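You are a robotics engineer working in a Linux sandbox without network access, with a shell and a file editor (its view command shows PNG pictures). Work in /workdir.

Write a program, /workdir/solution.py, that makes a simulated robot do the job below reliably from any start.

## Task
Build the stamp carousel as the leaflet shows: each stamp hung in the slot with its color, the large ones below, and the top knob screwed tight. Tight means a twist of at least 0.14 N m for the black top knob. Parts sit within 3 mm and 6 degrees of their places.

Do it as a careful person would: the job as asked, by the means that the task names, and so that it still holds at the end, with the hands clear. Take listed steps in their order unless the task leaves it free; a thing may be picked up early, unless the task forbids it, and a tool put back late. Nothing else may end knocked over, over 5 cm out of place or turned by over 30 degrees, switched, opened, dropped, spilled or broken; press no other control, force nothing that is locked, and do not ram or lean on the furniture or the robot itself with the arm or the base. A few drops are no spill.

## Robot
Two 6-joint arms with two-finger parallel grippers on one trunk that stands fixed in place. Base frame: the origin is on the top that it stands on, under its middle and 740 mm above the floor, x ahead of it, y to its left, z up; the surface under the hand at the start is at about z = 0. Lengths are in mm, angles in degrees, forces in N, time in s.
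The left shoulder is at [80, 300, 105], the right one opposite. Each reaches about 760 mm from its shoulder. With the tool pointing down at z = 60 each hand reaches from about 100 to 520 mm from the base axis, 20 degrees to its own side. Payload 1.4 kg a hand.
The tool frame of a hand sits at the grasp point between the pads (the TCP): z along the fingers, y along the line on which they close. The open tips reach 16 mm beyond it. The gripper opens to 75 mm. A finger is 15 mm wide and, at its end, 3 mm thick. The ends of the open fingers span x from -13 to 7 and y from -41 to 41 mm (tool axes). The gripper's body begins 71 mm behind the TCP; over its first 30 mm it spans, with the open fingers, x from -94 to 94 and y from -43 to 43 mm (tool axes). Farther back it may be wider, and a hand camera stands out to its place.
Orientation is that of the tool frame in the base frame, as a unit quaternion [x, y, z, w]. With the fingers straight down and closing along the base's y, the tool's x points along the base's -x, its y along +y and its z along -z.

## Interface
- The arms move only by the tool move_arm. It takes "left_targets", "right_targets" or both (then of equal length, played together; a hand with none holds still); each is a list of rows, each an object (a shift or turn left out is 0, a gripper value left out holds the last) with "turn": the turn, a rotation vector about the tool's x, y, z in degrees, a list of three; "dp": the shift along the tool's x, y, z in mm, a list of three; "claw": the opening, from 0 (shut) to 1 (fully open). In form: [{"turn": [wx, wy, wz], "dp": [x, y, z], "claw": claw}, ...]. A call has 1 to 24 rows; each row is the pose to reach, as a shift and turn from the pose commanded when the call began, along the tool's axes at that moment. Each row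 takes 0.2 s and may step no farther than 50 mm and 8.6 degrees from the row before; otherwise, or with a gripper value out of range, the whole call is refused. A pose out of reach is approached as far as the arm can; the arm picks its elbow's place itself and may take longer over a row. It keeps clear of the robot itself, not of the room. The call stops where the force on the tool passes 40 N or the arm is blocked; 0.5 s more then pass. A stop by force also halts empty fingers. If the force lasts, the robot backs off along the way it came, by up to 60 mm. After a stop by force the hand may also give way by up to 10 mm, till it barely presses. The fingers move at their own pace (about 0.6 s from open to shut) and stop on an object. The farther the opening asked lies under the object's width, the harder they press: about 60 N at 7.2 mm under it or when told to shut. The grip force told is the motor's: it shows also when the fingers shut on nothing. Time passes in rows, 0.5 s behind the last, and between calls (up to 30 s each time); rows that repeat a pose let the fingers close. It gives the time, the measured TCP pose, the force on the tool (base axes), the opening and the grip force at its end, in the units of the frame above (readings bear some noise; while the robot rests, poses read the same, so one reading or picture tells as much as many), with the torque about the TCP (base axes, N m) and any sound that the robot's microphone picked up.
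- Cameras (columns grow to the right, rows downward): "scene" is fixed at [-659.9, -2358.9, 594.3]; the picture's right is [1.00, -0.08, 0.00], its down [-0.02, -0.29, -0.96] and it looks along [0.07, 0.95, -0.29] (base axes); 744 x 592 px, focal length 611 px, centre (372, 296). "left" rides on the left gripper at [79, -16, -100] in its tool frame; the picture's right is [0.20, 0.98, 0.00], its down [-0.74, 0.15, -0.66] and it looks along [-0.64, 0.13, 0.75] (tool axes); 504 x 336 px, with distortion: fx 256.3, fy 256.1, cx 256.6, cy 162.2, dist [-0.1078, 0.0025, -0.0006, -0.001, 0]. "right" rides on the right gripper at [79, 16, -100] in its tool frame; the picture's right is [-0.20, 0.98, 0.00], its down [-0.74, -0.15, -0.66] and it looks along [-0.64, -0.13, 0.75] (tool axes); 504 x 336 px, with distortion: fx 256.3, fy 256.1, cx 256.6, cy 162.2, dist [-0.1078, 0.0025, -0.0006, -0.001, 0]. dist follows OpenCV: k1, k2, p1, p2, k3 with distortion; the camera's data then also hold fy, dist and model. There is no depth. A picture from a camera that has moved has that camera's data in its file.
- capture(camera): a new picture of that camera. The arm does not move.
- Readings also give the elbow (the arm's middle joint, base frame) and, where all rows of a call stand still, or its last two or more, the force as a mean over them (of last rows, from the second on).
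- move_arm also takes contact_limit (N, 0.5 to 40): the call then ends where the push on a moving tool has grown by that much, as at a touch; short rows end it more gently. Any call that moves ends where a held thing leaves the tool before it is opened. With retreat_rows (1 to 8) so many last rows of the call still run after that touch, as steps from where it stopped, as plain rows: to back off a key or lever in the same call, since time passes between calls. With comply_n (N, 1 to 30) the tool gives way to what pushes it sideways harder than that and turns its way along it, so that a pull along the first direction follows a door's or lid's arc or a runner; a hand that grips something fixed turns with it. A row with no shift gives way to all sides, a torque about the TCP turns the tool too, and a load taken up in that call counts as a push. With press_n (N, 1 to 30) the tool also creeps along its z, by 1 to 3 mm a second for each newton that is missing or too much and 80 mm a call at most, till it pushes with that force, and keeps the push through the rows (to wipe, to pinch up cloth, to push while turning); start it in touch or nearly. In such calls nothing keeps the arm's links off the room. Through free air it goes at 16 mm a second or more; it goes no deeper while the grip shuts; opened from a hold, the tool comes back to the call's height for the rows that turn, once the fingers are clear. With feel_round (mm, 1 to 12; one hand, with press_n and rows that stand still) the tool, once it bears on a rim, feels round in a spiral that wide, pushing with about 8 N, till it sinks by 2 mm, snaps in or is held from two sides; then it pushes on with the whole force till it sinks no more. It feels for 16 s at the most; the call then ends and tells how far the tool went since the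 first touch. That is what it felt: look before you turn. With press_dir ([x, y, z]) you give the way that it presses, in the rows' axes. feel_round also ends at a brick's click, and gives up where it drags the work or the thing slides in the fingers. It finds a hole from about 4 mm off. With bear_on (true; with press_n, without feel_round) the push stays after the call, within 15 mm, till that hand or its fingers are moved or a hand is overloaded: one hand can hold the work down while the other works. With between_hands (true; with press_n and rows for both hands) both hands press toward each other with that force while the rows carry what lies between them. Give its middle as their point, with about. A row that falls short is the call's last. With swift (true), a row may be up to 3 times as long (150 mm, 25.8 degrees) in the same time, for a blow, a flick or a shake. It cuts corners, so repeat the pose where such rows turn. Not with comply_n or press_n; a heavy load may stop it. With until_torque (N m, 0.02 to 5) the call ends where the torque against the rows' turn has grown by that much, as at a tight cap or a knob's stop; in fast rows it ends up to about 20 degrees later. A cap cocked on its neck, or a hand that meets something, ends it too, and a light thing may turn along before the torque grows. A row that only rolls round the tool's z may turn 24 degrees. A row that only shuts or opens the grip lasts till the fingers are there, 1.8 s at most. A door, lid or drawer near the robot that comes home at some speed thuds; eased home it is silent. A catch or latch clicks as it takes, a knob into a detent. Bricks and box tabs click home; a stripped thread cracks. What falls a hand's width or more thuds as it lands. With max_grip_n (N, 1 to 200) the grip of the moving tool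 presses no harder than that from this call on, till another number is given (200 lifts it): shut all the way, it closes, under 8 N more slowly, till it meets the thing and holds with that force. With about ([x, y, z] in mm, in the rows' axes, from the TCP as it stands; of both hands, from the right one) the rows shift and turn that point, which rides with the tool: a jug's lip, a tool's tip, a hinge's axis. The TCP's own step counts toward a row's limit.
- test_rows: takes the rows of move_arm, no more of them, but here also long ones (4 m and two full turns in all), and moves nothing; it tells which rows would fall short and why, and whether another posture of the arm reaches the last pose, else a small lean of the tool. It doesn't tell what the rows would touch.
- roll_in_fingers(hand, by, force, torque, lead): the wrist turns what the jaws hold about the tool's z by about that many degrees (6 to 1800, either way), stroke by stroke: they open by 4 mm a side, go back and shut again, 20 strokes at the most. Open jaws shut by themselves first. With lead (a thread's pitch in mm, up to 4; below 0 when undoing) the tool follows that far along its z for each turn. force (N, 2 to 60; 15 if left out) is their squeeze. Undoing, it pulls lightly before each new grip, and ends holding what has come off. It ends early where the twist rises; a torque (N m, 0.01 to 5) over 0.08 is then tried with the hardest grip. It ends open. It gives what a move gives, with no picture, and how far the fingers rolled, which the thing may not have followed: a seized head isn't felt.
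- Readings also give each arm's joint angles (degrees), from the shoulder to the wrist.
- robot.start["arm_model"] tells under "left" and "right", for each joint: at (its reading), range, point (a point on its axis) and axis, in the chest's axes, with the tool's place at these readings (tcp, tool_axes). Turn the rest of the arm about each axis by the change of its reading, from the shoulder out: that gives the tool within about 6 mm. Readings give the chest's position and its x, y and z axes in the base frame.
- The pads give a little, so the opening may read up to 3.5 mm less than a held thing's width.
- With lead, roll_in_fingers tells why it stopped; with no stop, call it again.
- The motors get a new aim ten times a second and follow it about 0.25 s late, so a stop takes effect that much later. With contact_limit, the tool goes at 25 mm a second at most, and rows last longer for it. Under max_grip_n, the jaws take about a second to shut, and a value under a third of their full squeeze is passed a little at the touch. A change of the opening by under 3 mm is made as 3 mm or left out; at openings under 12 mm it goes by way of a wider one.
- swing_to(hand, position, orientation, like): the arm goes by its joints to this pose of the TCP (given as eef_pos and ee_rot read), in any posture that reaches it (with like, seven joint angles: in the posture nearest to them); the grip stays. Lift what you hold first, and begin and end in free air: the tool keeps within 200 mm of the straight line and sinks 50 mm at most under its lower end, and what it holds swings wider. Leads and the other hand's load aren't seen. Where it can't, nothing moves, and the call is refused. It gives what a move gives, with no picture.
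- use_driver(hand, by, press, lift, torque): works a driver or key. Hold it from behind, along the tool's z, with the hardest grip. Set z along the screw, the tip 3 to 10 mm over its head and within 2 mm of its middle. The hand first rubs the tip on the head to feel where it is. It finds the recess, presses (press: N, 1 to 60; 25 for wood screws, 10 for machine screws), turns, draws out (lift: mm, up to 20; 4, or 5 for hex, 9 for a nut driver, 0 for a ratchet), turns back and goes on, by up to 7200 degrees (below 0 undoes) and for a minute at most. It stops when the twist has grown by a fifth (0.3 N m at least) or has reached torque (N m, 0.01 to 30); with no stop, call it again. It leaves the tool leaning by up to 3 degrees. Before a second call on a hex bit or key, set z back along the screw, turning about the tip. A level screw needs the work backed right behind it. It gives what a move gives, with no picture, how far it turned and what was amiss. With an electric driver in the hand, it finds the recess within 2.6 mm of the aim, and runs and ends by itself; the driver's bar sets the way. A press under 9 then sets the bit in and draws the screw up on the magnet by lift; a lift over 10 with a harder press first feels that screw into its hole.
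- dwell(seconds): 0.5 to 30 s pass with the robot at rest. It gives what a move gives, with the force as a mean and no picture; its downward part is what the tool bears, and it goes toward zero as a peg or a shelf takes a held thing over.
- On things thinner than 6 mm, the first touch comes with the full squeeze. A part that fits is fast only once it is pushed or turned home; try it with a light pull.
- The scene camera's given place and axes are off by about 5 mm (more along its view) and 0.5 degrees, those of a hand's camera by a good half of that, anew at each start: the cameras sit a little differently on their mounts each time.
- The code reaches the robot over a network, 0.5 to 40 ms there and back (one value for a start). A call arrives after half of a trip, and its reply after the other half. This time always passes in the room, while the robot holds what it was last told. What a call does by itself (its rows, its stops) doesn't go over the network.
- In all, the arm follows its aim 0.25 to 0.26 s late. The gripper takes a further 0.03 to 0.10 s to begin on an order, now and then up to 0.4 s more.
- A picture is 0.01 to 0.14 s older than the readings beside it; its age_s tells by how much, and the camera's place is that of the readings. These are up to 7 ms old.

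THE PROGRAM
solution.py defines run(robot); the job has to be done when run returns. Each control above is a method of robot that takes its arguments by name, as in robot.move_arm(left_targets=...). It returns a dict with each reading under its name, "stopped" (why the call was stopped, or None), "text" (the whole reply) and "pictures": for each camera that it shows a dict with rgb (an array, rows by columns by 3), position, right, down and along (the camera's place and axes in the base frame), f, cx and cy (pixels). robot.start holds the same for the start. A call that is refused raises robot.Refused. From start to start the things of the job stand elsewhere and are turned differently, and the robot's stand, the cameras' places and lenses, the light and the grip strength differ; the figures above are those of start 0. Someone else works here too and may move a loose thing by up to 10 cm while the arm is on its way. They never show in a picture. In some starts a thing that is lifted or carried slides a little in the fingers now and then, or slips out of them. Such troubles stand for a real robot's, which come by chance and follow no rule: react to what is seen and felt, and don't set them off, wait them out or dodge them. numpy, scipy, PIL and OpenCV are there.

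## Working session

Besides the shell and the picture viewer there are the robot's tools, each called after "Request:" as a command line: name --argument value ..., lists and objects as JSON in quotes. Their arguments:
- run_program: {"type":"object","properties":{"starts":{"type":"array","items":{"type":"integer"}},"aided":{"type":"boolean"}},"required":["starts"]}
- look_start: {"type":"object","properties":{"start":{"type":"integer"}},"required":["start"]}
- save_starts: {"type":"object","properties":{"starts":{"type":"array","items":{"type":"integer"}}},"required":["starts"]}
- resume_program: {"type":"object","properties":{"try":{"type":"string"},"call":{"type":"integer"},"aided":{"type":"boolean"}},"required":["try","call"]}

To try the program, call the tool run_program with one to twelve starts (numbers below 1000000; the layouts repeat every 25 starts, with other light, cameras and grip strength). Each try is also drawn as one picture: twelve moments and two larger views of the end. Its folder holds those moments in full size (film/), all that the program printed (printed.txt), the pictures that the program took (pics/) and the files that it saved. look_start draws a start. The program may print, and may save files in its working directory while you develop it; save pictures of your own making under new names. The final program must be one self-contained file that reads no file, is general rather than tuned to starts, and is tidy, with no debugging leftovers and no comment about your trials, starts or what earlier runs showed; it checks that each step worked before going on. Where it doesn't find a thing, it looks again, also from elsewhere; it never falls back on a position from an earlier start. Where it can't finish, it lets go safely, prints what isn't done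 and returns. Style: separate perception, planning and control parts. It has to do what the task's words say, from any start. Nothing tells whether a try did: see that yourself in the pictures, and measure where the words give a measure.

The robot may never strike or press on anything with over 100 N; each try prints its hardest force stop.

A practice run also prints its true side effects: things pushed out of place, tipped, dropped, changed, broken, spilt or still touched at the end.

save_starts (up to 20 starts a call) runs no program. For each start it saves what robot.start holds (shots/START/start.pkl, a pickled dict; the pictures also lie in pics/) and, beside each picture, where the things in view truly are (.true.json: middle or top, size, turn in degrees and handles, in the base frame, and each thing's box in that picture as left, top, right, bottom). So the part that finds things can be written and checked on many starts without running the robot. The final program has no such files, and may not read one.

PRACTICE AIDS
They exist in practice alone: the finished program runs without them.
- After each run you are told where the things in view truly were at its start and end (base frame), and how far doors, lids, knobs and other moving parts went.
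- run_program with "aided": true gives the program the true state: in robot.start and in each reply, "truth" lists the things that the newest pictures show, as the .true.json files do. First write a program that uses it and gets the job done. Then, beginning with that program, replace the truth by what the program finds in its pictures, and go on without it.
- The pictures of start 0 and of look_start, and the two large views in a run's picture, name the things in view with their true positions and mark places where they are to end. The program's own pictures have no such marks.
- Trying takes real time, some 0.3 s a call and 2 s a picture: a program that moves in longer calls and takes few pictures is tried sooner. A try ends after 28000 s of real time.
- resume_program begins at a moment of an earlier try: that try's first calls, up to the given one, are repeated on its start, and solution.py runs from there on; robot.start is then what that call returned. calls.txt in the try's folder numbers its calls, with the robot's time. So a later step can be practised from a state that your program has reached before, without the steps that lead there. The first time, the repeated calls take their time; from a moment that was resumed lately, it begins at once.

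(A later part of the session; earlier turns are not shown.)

```bash
cd /workdir; ls -la src dev; wc -l src/*.py; cat src/a_geometry.py src/b_arm.py
```

```text
dev:
total 13472
drwxr-xr-x 3 agent agent     4096 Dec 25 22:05 .
drwxr-xr-x 8 agent agent     4096 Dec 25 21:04 ..
-rw-r--r-- 1 agent agent 13592642 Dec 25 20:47 V5.pkl
drwxr-xr-x 2 agent agent     4096 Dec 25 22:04 __pycache__
-rw-r--r-- 1 agent agent     1440 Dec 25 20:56 an7.py
-rw-r--r-- 1 agent agent     2132 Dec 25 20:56 an7b.py
-rw-r--r-- 1 agent agent      470 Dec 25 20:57 an7c.py
-rw-r--r-- 1 agent agent     2200 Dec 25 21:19 cal6.pkl
-rw-r--r-- 1 agent agent     2394 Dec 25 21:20 cal6b.pkl
-rw-r--r-- 1 agent agent      832 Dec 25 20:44 cam.py
-rw-r--r-- 1 agent agent     3587 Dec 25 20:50 drv.py
-rw-r--r-- 1 agent agent     1448 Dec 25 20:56 errfit.py
-rw-r--r-- 1 agent agent     2123 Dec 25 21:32 ex.py
-rw-r--r-- 1 agent agent     6448 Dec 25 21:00 fing.pkl
-rw-r--r-- 1 agent agent     1109 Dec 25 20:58 fing.py
-rw-r--r-- 1 agent agent     3438 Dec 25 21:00 fing2.py
-rw-r--r-- 1 agent agent      447 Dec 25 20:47 gn.py
-rw-r--r-- 1 agent agent     1953 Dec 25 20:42 kin.py
-rw-r--r-- 1 agent agent     1527 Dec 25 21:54 lib.py
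-rw-r--r-- 1 agent agent     4624 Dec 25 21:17 meas.py
-rw-r--r-- 1 agent agent      318 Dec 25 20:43 mont.py
-rw-r--r-- 1 agent agent     2749 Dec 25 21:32 rec.py
-rw-r--r-- 1 agent agent      278 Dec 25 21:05 t1.py
-rw-r--r-- 1 agent agent     2145 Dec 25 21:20 t10.py
-rw-r--r-- 1 agent agent      528 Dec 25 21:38 t11.py
-rw-r--r-- 1 agent agent      518 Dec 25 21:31 t12.py
-rw-r--r-- 1 agent agent     1239 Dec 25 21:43 t13.py
-rw-r--r-- 1 agent agent      230 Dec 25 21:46 t14.py
-rw-r--r-- 1 agent agent     1054 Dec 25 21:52 t15.py
-rw-r--r-- 1 agent agent       78 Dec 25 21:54 t16.py
-rw-r--r-- 1 agent agent      685 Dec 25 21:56 t17.py
-rw-r--r-- 1 agent agent     2633 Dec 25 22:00 t18.py
-rw-r--r-- 1 agent agent      730 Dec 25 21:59 t19.py
-rw-r--r-- 1 agent agent     1247 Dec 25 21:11 t2.py
-rw-r--r-- 1 agent agent     1790 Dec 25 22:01 t20.py
-rw-r--r-- 1 agent agent      696 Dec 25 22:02 t21.py
-rw-r--r-- 1 agent agent      419 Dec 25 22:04 t22.py
-rw-r--r-- 1 agent agent      934 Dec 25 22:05 t23.py
-rw-r--r-- 1 agent agent      511 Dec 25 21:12 t3.py
-rw-r--r-- 1 agent agent      313 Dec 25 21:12 t4.py
-rw-r--r-- 1 agent agent      732 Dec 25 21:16 t5.py
-rw-r--r-- 1 agent agent      775 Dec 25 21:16 t6.py
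-rw-r--r-- 1 agent agent     2746 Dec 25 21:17 t7.py
-rw-r--r-- 1 agent agent     4166 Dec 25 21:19 t8.py
-rw-r--r-- 1 agent agent     1068 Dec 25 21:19 t9.py
-rw-r--r-- 1 agent agent     5106 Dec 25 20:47 wheelfit.py

src:
total 96
drwxr-xr-x 2 agent agent  4096 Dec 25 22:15 .
drwxr-xr-x 8 agent agent  4096 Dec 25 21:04 ..
-rw-r--r-- 1 agent agent  3179 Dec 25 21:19 a_geometry.py
-rw-r--r-- 1 agent agent  6014 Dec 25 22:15 b_arm.py
-rw-r--r-- 1 agent agent  6121 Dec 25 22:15 c_parts.py
-rw-r--r-- 1 agent agent  9029 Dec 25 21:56 d_view.py
-rw-r--r-- 1 agent agent  4220 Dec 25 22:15 e_map.py
-rw-r--r-- 1 agent agent  8426 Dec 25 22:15 f_find.py
-rw-r--r-- 1 agent agent 12996 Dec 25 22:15 f_scene.py
-rw-r--r-- 1 agent agent  9356 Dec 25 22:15 g_space.py
-rw-r--r-- 1 agent agent  7652 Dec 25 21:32 k_control.py
  106 src/a_geometry.py
  123 src/b_arm.py
  125 src/c_parts.py
  180 src/d_view.py
   87 src/e_map.py
  158 src/f_find.py
  262 src/f_scene.py
  185 src/g_space.py
  156 src/k_control.py
 1382 total
import copy
import itertools
from dataclasses import dataclass, field

import cv2
import numpy as np
from scipy.optimize import linear_sum_assignment
from scipy.spatial.transform import Rotation

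# ======================================================================================
# Geometry. Lengths are in mm, angles in degrees; poses are 4 x 4 matrices (or stacks).
# ======================================================================================

RAD = np.pi / 180
UP = np.array([0.0, 0.0, 1.0])


def rot(axis, angle):
    """Rotation matrices about the axis 0, 1 or 2, for one angle or an array of them."""
    angle = np.asarray(angle, float) * RAD
    i, j = (axis + 1) % 3, (axis + 2) % 3
    matrix = np.zeros(angle.shape + (3, 3))
    matrix[..., axis, axis] = 1
    matrix[..., i, i] = matrix[..., j, j] = np.cos(angle)
    matrix[..., j, i] = np.sin(angle)
    matrix[..., i, j] = -np.sin(angle)
    return matrix


def frame(rotation=np.eye(3), position=(0.0, 0.0, 0.0)):
    rotation, position = np.asarray(rotation, float), np.asarray(position, float)
    pose = np.zeros(np.broadcast_shapes(rotation.shape[:-2], position.shape[:-1]) + (4, 4))
    pose[..., :3, :3] = rotation
    pose[..., :3, 3] = position
    pose[..., 3, 3] = 1
    return pose


def standing(x, y, z=0.0, yaw=0.0):
    return frame(rot(2, yaw), np.stack(np.broadcast_arrays(x, y, z), -1))


def inverse(pose):
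    back = np.swapaxes(pose[..., :3, :3], -1, -2)
    return frame(back, -(back @ pose[..., :3, 3:])[..., 0])


def apply(pose, points):
    """Points (n x 3) of a pose's frame in the parent frame, for each pose of a stack."""
    return np.asarray(points, float) @ np.swapaxes(pose[..., :3, :3], -1, -2) + pose[..., None, :3, 3]


def shifted(pose, shift):
    return frame(pose[..., :3, :3], pose[..., :3, 3] + shift)


def from_twist(twist):
    """The pose for a shift and a rotation vector, given as six numbers."""
    return frame(Rotation.from_rotvec(twist[..., 3:], degrees=True).as_matrix(), twist[..., :3])


def to_twist(pose):
    return np.concatenate([pose[..., :3, 3], Rotation.from_matrix(pose[..., :3, :3]).as_rotvec(degrees=True)], -1)


def gap(a, b):
    """Distance and angle between two poses."""
    twist = to_twist(inverse(a) @ b)
    return np.linalg.norm(twist[:3]), np.linalg.norm(twist[3:])


def between(a, b, shares):
    """Poses on the straight way from a to b."""
    return a @ from_twist(np.outer(shares, to_twist(inverse(a) @ b)))


def heading(vector):
    return np.arctan2(vector[..., 1], vector[..., 0]) / RAD


def direction(angle):
    return rot(2, angle)[..., 0]


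def yaw_of(pose):
    return heading(pose[..., :3, 0])


def lean_of(pose):
    return np.arccos(np.clip(pose[..., 2, 2], -1, 1)) / RAD


def wrap(angle, period=360):
    return (angle + period / 2) % period - period / 2


def unit(vectors):
    return vectors / np.maximum(np.linalg.norm(vectors, axis=-1, keepdims=True), 1e-9)


def circle(radius, z=0.0, count=32, centre=(0.0, 0.0)):
    return direction(np.arange(count) * 360 / count) * radius + [centre[0], centre[1], z]


def box(x, y, z):
    return np.array(list(itertools.product(x, y, z)), float)


# ======================================================================================
# The arms. Joints are counted so that both arms are alike, each in the frame of its base.
# ======================================================================================

SIDES = {"left": 1, "right": -1}
JOINT_LOW = np.array([-148.0, -88.0, 2.0, -88.0, -88.0, -118.0])
JOINT_HIGH = np.array([148.0, 118.0, 175.0, 88.0, 88.0, 118.0])
SHOULDER = np.array([20.0, 0.0, 105.0])
UPPER_ARM, FOREARM, FOREARM_BEND, WRIST = 264.0, 252.24, 13.76, 74.0
TOOL_OFFSET = np.array([44.0, 0.0, 166.3])
FULL_OPENING, SHUT = 75.0, 3.0
# A finger, layer by layer in the tool's frame: z, its least x and its thickness.
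FINGER = np.array([(-64, -56, 26), (-45, -58, 21.5), (-12, -29, 7.5), (1.5, -17, 5.2), (16, -3, 2.7)])
FINGER_EDGE = 7.5


def arm_base(hand):
    return standing(60.0, 300.0 * SIDES[hand])


def links(joints):
    """The shoulder, elbow, forearm's end and wrist, and the pose of the tool."""
    q = np.moveaxis(np.asarray(joints, float), -1, 0)
    swivel = rot(2, q[0])
    palm = swivel @ rot(1, q[1] + q[2] + q[3])
    shoulder = swivel @ SHOULDER
    elbow = shoulder + (swivel @ rot(1, q[1]))[..., 2] * UPPER_ARM
    knuckle = elbow + (swivel @ rot(1, q[1] + q[2] - FOREARM_BEND))[..., 2] * FOREARM
    wrist = knuckle + palm[..., 2] * WRIST
    rotation = palm @ rot(0, q[4]) @ rot(2, q[5])
    return np.stack([shoulder, elbow, knuckle, wrist], -2), frame(rotation, wrist + rotation @ TOOL_OFFSET)


def solve_joints(pose):
    """The joints for a pose of the tool, elbow up; NaN where the arm is too short."""
    wrist = pose[..., :3, 3] - pose[..., :3, :3] @ TOOL_OFFSET
    swivel = heading(wrist)
    turn = rot(2, -swivel) @ pose[..., :3, :3]
    pitch = np.arctan2(turn[..., 0, 2], turn[..., 2, 2]) / RAD % 360
    out = np.hypot(wrist[..., 0], wrist[..., 1]) - SHOULDER[0] - WRIST * np.sin(pitch * RAD)
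    up = wrist[..., 2] - SHOULDER[2] - WRIST * np.cos(pitch * RAD)
    cosine = (out ** 2 + up ** 2 - UPPER_ARM ** 2 - FOREARM ** 2) / (2 * UPPER_ARM * FOREARM)
    bend = np.arccos(np.where(abs(cosine) < 1, cosine, np.nan))
    lift = (np.arctan2(out, up) - np.arctan2(FOREARM * np.sin(bend), UPPER_ARM + FOREARM * cosine)) / RAD
    elbow = bend / RAD + FOREARM_BEND
    sway = np.arcsin(np.clip(-turn[..., 1, 2], -1, 1)) / RAD
    roll = np.arctan2(turn[..., 1, 0], turn[..., 1, 1]) / RAD
    return np.stack([swivel, lift, elbow, pitch - lift - elbow, sway, roll], -1)


def joint_room(joints):
    """How far the joints are from their nearest limit; negative where there is no solution."""
    return np.nan_to_num(np.minimum(joints - JOINT_LOW, JOINT_HIGH - joints).min(-1), nan=-90)


def gravity_load(joints, own=1.0, payload=0.0):
    """The torque in N m on each joint from the arm's own weight and from a payload in kg."""
    points, tool = links(joints)
    shoulder, elbow, knuckle, wrist = np.moveaxis(points, -2, 0)
    weights = [((shoulder + elbow) / 2, 1.2), ((elbow + knuckle) / 2, 1.0), (knuckle, 0.4), (wrist, 0.4),
               (wrist + 60 * tool[..., :3, 2], 0.6)]
    weights = [(centre, own * mass) for centre, mass in weights] + [(tool[..., :3, 3], payload)]
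    pitch_axis = rot(2, joints[..., 0])[..., 1]
    sway_axis = np.cross(pitch_axis, wrist - knuckle) / WRIST
    load = np.zeros(joints.shape)
    for joint, pivot, axis, first in ((1, shoulder, pitch_axis, 0), (2, elbow, pitch_axis, 1),
                                      (3, knuckle, pitch_axis, 3), (4, wrist, sway_axis, 4)):
        moment = sum((centre - pivot) * mass for centre, mass in weights[first:]) * 9.81e-3
        load[..., joint] = moment[..., 0] * axis[..., 1] - moment[..., 1] * axis[..., 0]
    return load


def finger_hulls(opening):
    corners = np.array([corner for z, back, thick in FINGER for corner in
                        ((back, 0, z), (back, 3, z), (FINGER_EDGE, 0, z), (FINGER_EDGE, thick, z))])
    return [(corners + [0, opening / 2, 0]) * [1, side, 1] for side in (-1, 1)]


def tool_pose(position, yaw, tilt):
    """The tool pointing down, then tilted toward the heading yaw; the jaws close level."""
    return frame(rot(2, yaw) @ rot(1, 180 - np.asarray(tilt, float)), position)


class ArmModel:
    """Where the tool and its camera truly are for given readings of the joints."""

    BASE, OFFSET, FLEX, PLAY, MOUNT = (slice(start, start + 6) for start in range(0, 30, 6))
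    USUAL = np.r_[np.zeros(12), 0, 0.04, 0.04, 0.3, 0.75, 0, -0.18, -0.05, -0.05, -0.05, -0.14, -0.1, np.zeros(6)]
    SPREAD = np.r_[15, 10, 5, 1.5, 1.5, 0.01, 2, 2, 2, 4, 3, 3, 0.001, 0.03, 0.03, 0.3, 0.4, 0.001,
                   0.08, 0.06, 0.06, 0.08, 0.08, 0.08, 2.5, 2.5, 2.5, 0.4, 0.4, 0.4]

    def __init__(self, hand, errors=USUAL):
        self.hand = hand
        self.revise(errors)

    def revise(self, errors):
        side = SIDES[self.hand]
        axes = np.c_[[0.203 * side, 0.979, 0], [-0.739, 0.152 * side, -0.656], [-0.642, 0.134 * side, 0.755]]
        mount = frame(Rotation.from_matrix(axes).as_matrix(), [79, -16 * side, -100])
        self.errors = errors
        self.base = arm_base(self.hand) @ from_twist(errors[self.BASE])
        self.mount = mount @ from_twist(errors[self.MOUNT])

    def _slip(self, joints, sense):
        errors = self.errors
        return errors[self.OFFSET] + errors[self.FLEX] * gravity_load(joints) + errors[self.PLAY] * sense

    def links(self, joints, sense=0.0):
        """sense is, for each joint, the way that its motor last pushed (-1 to 1)."""
        points, tool = links(joints + self._slip(joints, sense))
        return apply(self.base, points), self.base @ tool

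    def tool(self, joints, sense=0.0):
        return self.links(joints, sense)[1]

    def camera(self, joints, sense=0.0):
        return self.tool(joints, sense) @ self.mount

    def joints(self, pose, sense=0.0):
        true = solve_joints(inverse(self.base) @ pose)
        return true - self._slip(true - self.errors[self.OFFSET], sense)
```

```bash
cd /workdir; cat src/c_parts.py src/d_view.py
```

```text
# ======================================================================================
# The kit. A part's frame is on its axis, in its underside, with z up.
# ======================================================================================

@dataclass
class Solid:
    """A convex piece of a part. One without paint only hides what is behind it."""
    points: np.ndarray
    paint: str

    def may_hide(self, other, eye):
        """Pieces are stacked along z, so the one on the eye's side of their border is in front."""
        low, high = self.points[:, 2].min(), self.points[:, 2].max()
        if low >= other.points[:, 2].max() - 0.01:
            return eye[2] > low
        return high <= other.points[:, 2].min() + 0.01 and eye[2] < high


@dataclass
class Mark:
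    """An edge on a face: its points, the way out of its paint and the way the face looks."""
    points: np.ndarray
    outward: np.ndarray
    facing: np.ndarray
    paint: str


@dataclass
class Shape:
    """What can be seen of a part, the middle of its most striking piece, and what else is in the way."""
    solids: list
    marks: list
    middle: float
    discs: list = field(default_factory=list)

    @property
    def bulk(self):
        return [solid.points for solid in self.solids] + self.discs

    @property
    def points(self):
        return np.concatenate(self.bulk)

    @property
    def radius(self):
        return np.linalg.norm(self.points[:, :2], axis=1).max()


def turned(paint, *rings, count=32):
    """A convex solid of revolution through the (radius, z) rings."""
    return Solid(np.concatenate([circle(radius, z, count) for radius, z in rings]), paint)


def ring(paint, radius, z, count=16, centre=(0.0, 0.0)):
    return Mark(circle(radius, z, count, centre), circle(1, 0, count), np.tile(UP, (count, 1)), paint)


BORE, NECK, BLOCK_TOP, PLATE_TOP, HUB_RADIUS, HUB_TOP = 4.5, 4.2, 15.3, 4.0, 12.0, 30.0
SLOT_HALF_WIDTH, SLOT_DEPTH, SEAT_INSET, DOT_RADIUS, DOT_INSET = 5.25, 23.25, 18.5, 8.5, 40.5
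FOOT_RADIUS, FOOT_TOP, POST_RADIUS, POST_TOP, PITCH = 60.0, 18.0, 4.0, 208.0, 1.25


def stamp_shape(half_length, half_width, head_radius, head_bottom):
    top = head_bottom + 18.5
    return Shape([Solid(box((-half_length, half_length), (-half_width, half_width), (0, BLOCK_TOP)), "wood"),
                  turned("handle", (7.5, BLOCK_TOP), (NECK, 21)),
                  turned("handle", (NECK, 21), (NECK, head_bottom)),
                  turned("handle", (head_radius, head_bottom), (head_radius, top - 5.6),
                         (0.78 * head_radius, top - 1.7), (0.65 * head_radius, top))], [], head_bottom + 8)


def wheel_shape(radius, slots):
    marks = [ring("bore", BORE, HUB_TOP), ring("plate", HUB_RADIUS, HUB_TOP, 24)]
    rim = direction(np.linspace(9, 360 / slots - 9, 12))
    flank = np.linspace(radius - SLOT_DEPTH + 5, radius - 7, 5)
    edges = np.concatenate([rim * radius, box(flank, [-SLOT_HALF_WIDTH], [0]), box(flank, [SLOT_HALF_WIDTH], [0]),
                            box([radius - SLOT_DEPTH], (-1.5, 0, 1.5), [0])]) + PLATE_TOP * UP
    outward = np.concatenate([rim, [[0, 1, 0]] * 5, [[0, -1, 0]] * 5, [[1, 0, 0]] * 3])
    for turn in rot(2, np.arange(slots) * 360 / slots):
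        marks.append(ring("dot", DOT_RADIUS, PLATE_TOP, 16, turn[:2, 0] * (radius - DOT_INSET)))
        marks.append(Mark(edges @ turn.T, outward @ turn.T, np.tile(UP, (len(edges), 1)), "plate"))
    plate = turned("", (radius, 0), (radius, PLATE_TOP), (0.7 * radius, 0), (0.4 * radius, 0)).points
    return Shape([turned("", (HUB_RADIUS, PLATE_TOP), (HUB_RADIUS, HUB_TOP - 0.1))], marks, PLATE_TOP, [plate])


def tube_shape(paint, radius, height):
    return Shape([turned(paint, (radius, 0), (radius, height))], [ring("bore", BORE, height)], 0.6 * height)


STAMPS = {"large stamp": (18.5, 10, 11.5, 44.6), "small stamp": (12, 7.9, 9.5, 38.6)}
WHEELS = {"large wheel": (87.5, 8), "small wheel": (70.0, 6)}
SHAPES = {**{kind: stamp_shape(*sizes) for kind, sizes in STAMPS.items()},
          **{kind: wheel_shape(*sizes) for kind, sizes in WHEELS.items()},
          "long sleeve": tube_shape("walnut", 11, 65), "short sleeve": tube_shape("walnut", 11, 45),
          "collar": tube_shape("brass", 14, 8),
          "knob": Shape([turned("black", (9, 0), (9, 15)), turned("black", (15, 15), (15, 26.3), (11.4, 29.3))], [], 22),
          "foot": Shape([turned("iron", (FOOT_RADIUS, 0), (FOOT_RADIUS, 8.4), (54, 10), (12, FOOT_TOP), count=64)],
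                        [], 8, [turned("", (POST_RADIUS, FOOT_TOP), (POST_RADIUS, POST_TOP)).points])}
COLORS = {"red": (178, 50, 43), "orange": (211, 110, 36), "yellow": (211, 175, 41), "green": (67, 139, 65),
          "blue": (56, 84, 182), "teal": (50, 165, 160), "purple": (112, 66, 158), "pink": (229, 146, 177),
          "black": (40, 40, 40)}
LARGE_COLORS = ("red", "orange", "yellow", "green", "blue", "teal", "purple", "pink")
SMALL_COLORS = ("red", "orange", "yellow", "green", "blue", "black")
PALETTES = {"large stamp": LARGE_COLORS, "large wheel": LARGE_COLORS,
            "small stamp": SMALL_COLORS, "small wheel": SMALL_COLORS}
COUNTS = {kind: len(PALETTES[kind]) if kind in STAMPS else 1 for kind in SHAPES}
# The leaflet: what goes on the post, in order, at which height, and which stamps a wheel carries.
SEATS = {"long sleeve": 18.0, "large wheel": 83.0, "short sleeve": 113.0, "small wheel": 158.0,
         "collar": 188.0, "knob": 196.0}
CARRIES = {"large wheel": "large stamp", "small wheel": "small stamp"}


def slot_pose(wheel, angle, out=0.0, up=0.0):
    """A stamp in the frame of a wheel of this kind: in the slot at that angle, its label outward."""
    radius, head_bottom = WHEELS[wheel][0], STAMPS[CARRIES[wheel]][3]
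    return standing(0, 0, 0, angle) @ standing(radius - SEAT_INSET + out, 0, PLATE_TOP - head_bottom + up, 90)


def hung_shape(wheel):
    """A stamp in its slot, with the plate that hides some of it."""
    stamp = SHAPES[CARRIES[wheel]]
    plate = Solid(apply(inverse(slot_pose(wheel, 0)), SHAPES[wheel].discs[0]), "")
    return Shape(stamp.solids + [plate], [], stamp.middle)


# ======================================================================================
# Perception: pictures, outlines and fitting a shape to a picture
# ======================================================================================

class View:
    """A picture of a hand camera and how its arm stood. Points are given in the camera's frame."""

    def __init__(self, picture, model, joints, sense, opening):
        self.model, self.joints, self.sense = model, joints, sense
        self.rgb = picture["rgb"].astype(np.float32)
        self.light = (self.rgb / 255) ** 2.2
        self.size = np.array(self.rgb.shape[1::-1])
        self.focal = np.array([picture["f"], picture.get("fy", picture["f"])], float)
        self.centre = np.array([picture["cx"], picture["cy"]], float)
        self.lens = np.array(picture.get("dist", np.zeros(5)), float)
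        self.hidden = np.zeros(self.rgb.shape[:2], np.uint8)
        for hull in finger_hulls(opening):
            self.cover(self.hidden, apply(inverse(model.mount), hull), 4)
        self.hidden[int(0.78 * self.size[1]):, int(0.12 * self.size[0]):int(0.88 * self.size[0])] = 1

    @property
    def pose(self):
        return self.model.camera(self.joints, self.sense)

    def project(self, points):
        """Pixels of the points; what is far outside the picture stays outside."""
        flat = points[..., :2] / np.maximum(points[..., 2:], 1.0)
        x, y = flat[..., 0], flat[..., 1]
        k1, k2, p1, p2, k3 = self.lens
        r2 = np.minimum(x * x + y * y, 2.6)
        scale = 1 + r2 * (k1 + r2 * (k2 + r2 * k3))
        near = r2 < 2.6
        bent = np.stack([x * scale + near * (2 * p1 * x * y + p2 * (r2 + 2 * x * x)),
                         y * scale + near * (2 * p2 * x * y + p1 * (r2 + 2 * y * y))], -1)
        return np.clip(bent * self.focal + self.centre, -5000, 5000)

    def locate(self, points):
        """Pixels of points that are given in the base frame, and their distances."""
        local = apply(inverse(self.pose), points.reshape(-1, 3)).reshape(points.shape)
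        return np.where(local[..., 2:] > 20, self.project(local), -5000), np.linalg.norm(local, axis=-1)

    def sample(self, pixels, image=None):
        """Colors (or the values of another image of this size) at the pixels."""
        image = self.rgb if image is None else image
        shape = pixels.shape[:-1] + image.shape[2:]
        count = pixels.size // 2
        grid = np.zeros((count // 512 + 1, 512, 2), np.float32)
        grid.reshape(-1, 2)[:count] = pixels.reshape(-1, 2)
        values = cv2.remap(image, grid, None, cv2.INTER_LINEAR, borderMode=cv2.BORDER_REPLICATE)
        return values.reshape((-1,) + image.shape[2:])[:count].reshape(shape)

    def shows(self, pixels, border=3):
        inside = np.all((pixels >= border) & (pixels < self.size - 1 - border), -1)
        at = np.clip(np.rint(pixels), 0, self.size - 1).astype(int)
        return inside & (self.hidden[at[..., 1], at[..., 0]] == 0)

    def cover(self, mask, points, margin=2):
        """Paints the convex hull of the points into the mask."""
        if points[:, 2].min() > 5:
            hull = cv2.convexHull(np.rint(self.project(points)).astype(np.int32))
            cv2.fillConvexPoly(mask, hull, 1)
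            if margin:
                cv2.polylines(mask, [hull], True, 1, 2 * margin)

    def without(self, hulls, margin=2):
        """The same view with these convex things hidden as well."""
        other = copy.copy(self)
        other.hidden = self.hidden.copy()
        for points in hulls:
            self.cover(other.hidden, points, margin)
        return other


@dataclass
class Outline:
    """Samples of a shape's visible edges: where they are on the shape and in the picture."""
    points: np.ndarray
    pixels: np.ndarray
    normals: np.ndarray
    paints: np.ndarray

    def only(self, keep):
        return Outline(self.points[keep], self.pixels[keep], self.normals[keep], self.paints[keep])


def outline(view, shape, pose, spacing=2.0):
    """The edges of a shape at this pose in the camera's frame; normals point out of the paint."""
    eye = inverse(pose)[:3, 3]
    hulls, parts = [], []
    for solid in shape.solids:
        pixels = view.project(apply(pose, solid.points))
        order = cv2.convexHull(pixels.astype(np.float32), returnPoints=False)[:, 0]
        corners = pixels[order]
        sides = np.roll(corners, -1, 0) - corners
        normals = unit(sides[:, ::-1] * [1, -1])
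        hulls.append((corners, normals))
        if solid.paint:
            ends = np.r_[0, np.cumsum(np.linalg.norm(sides, axis=1))]
            count = int(np.clip(ends[-1] / spacing, 12, 160))
            along = np.interp((np.arange(count) + 0.5) / count * ends[-1], ends, np.arange(len(ends)))
            side = np.minimum(along.astype(int), len(order) - 1)
            first, second = solid.points[order[side]], solid.points[np.roll(order, -1)[side]]
            parts.append((solid, first + (second - first) * (along - side)[:, None], normals[side]))
    for mark in shape.marks:
        seen = np.sum(unit(eye - mark.points) * mark.facing, 1) > 0.12
        points = mark.points[seen]
        step = view.project(apply(pose, points + 0.1 * np.cross(mark.facing, mark.outward)[seen]))
        pixels = view.project(apply(pose, points))
        normals = unit((step - pixels)[:, ::-1] * [1, -1])
        outward = view.project(apply(pose, points + 0.1 * mark.outward[seen])) - pixels
        parts.append((mark, points, normals * np.sign(np.sum(normals * outward, 1))[:, None]))
    kept = []
    for owner, points, normals in parts:
        pixels = view.project(apply(pose, points))
        keep = view.shows(pixels) & (apply(pose, points)[:, 2] > 20)
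        for solid, (corners, sides) in zip(shape.solids, hulls):
            if solid is not owner and (solid.paint == owner.paint or solid.may_hide(owner, eye)):
                keep &= (pixels @ sides.T - np.sum(corners * sides, 1)).max(1, initial=-1) > 1.0
        kept.append((points[keep], pixels[keep], normals[keep], np.full(keep.sum(), owner.paint, object)))
    return Outline(*(np.concatenate(column) for column in zip(*kept)))


def find_edges(view, line, reach):
    """For each sample, the offset along its normal to the nearest clear edge, and its contrast."""
    steps = np.arange(-reach - 2, reach + 2.01, 0.5)
    light = view.sample(line.pixels[:, None] + line.normals[:, None] * steps[:, None], view.light)
    shade = 255 * light ** (1 / 2.2)
    slope = np.linalg.norm(shade[:, 2:] - shade[:, :-2], axis=2)
    steps = steps[1:-1]
    peak = np.zeros(slope.shape, bool)
    peak[:, 3:-3] = (slope[:, 3:-3] >= slope[:, 2:-4]) & (slope[:, 3:-3] >= slope[:, 4:-2])
    merit = peak * slope / (slope + 15) * np.exp(-0.5 * (steps / reach) ** 2)
    best, each = merit.argmax(1), np.arange(len(merit))
    contrast = np.where(merit.max(1) > 0, slope[each, best], 0)
    rise = light[:, 2:] - light[:, :-2]
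    rise = np.sum(rise * unit(rise[each, best])[:, None], 2) * (abs(steps - steps[best, None]) <= 1.5)
    weight = np.maximum(rise - 0.55 * rise.max(1, keepdims=True), 0)
    return (weight * steps).sum(1) / np.maximum(weight.sum(1), 1e-9), contrast


@dataclass
class Fit:
    """A shape's pose in the camera's frame and how well the picture supports it.

    pull is the twist by which the picture alone would move the pose on.
    """
    pose: np.ndarray
    information: np.ndarray
    pull: np.ndarray
    support: float
    samples: int


def fit_shape(view, shape, pose, slack, reaches=(5, 3, 2, 1.5), prior=None):
    """Moves the pose onto the picture's edges.

    slack gives, along and about the shape's axes, how far the prior pose may be off.
    """
    prior = pose if prior is None else prior
    stiffness = np.diag(1 / np.square(slack, dtype=float))
    nudges = from_twist(0.01 * np.eye(6))
    for reach in reaches:
        line = outline(view, shape, pose)
        if len(line.points) < 10:
            return Fit(pose, np.zeros((6, 6)), np.zeros(6), 0.0, 0)
        offsets, contrast = find_edges(view, line, reach)
        moved = view.project(apply(pose @ nudges, line.points))
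        jacobian = np.sum((moved - line.pixels) * line.normals, 2).T / 0.01
        trust = contrast ** 2 / (contrast ** 2 + 8.0 ** 2) / 0.5 ** 2
        away, step = to_twist(inverse(prior) @ pose), np.zeros(6)
        for scale in np.geomspace(reach * 0.6, max(0.35, reach * 0.15), 5):
            weight = trust / (1 + ((offsets - jacobian @ step) / scale) ** 2) ** 2
            information = jacobian.T @ (jacobian * weight[:, None])
            step = np.linalg.solve(information + stiffness, jacobian.T @ (weight * offsets) - stiffness @ away)
        pose = pose @ from_twist(step)
    support = np.mean((abs(offsets - jacobian @ step) < 0.8) & (contrast > 5))
    pull = np.linalg.solve(information + 0.01 * np.eye(6), jacobian.T @ (weight * (offsets - jacobian @ step)))
    return Fit(pose, information, pull, support, len(offsets))
```

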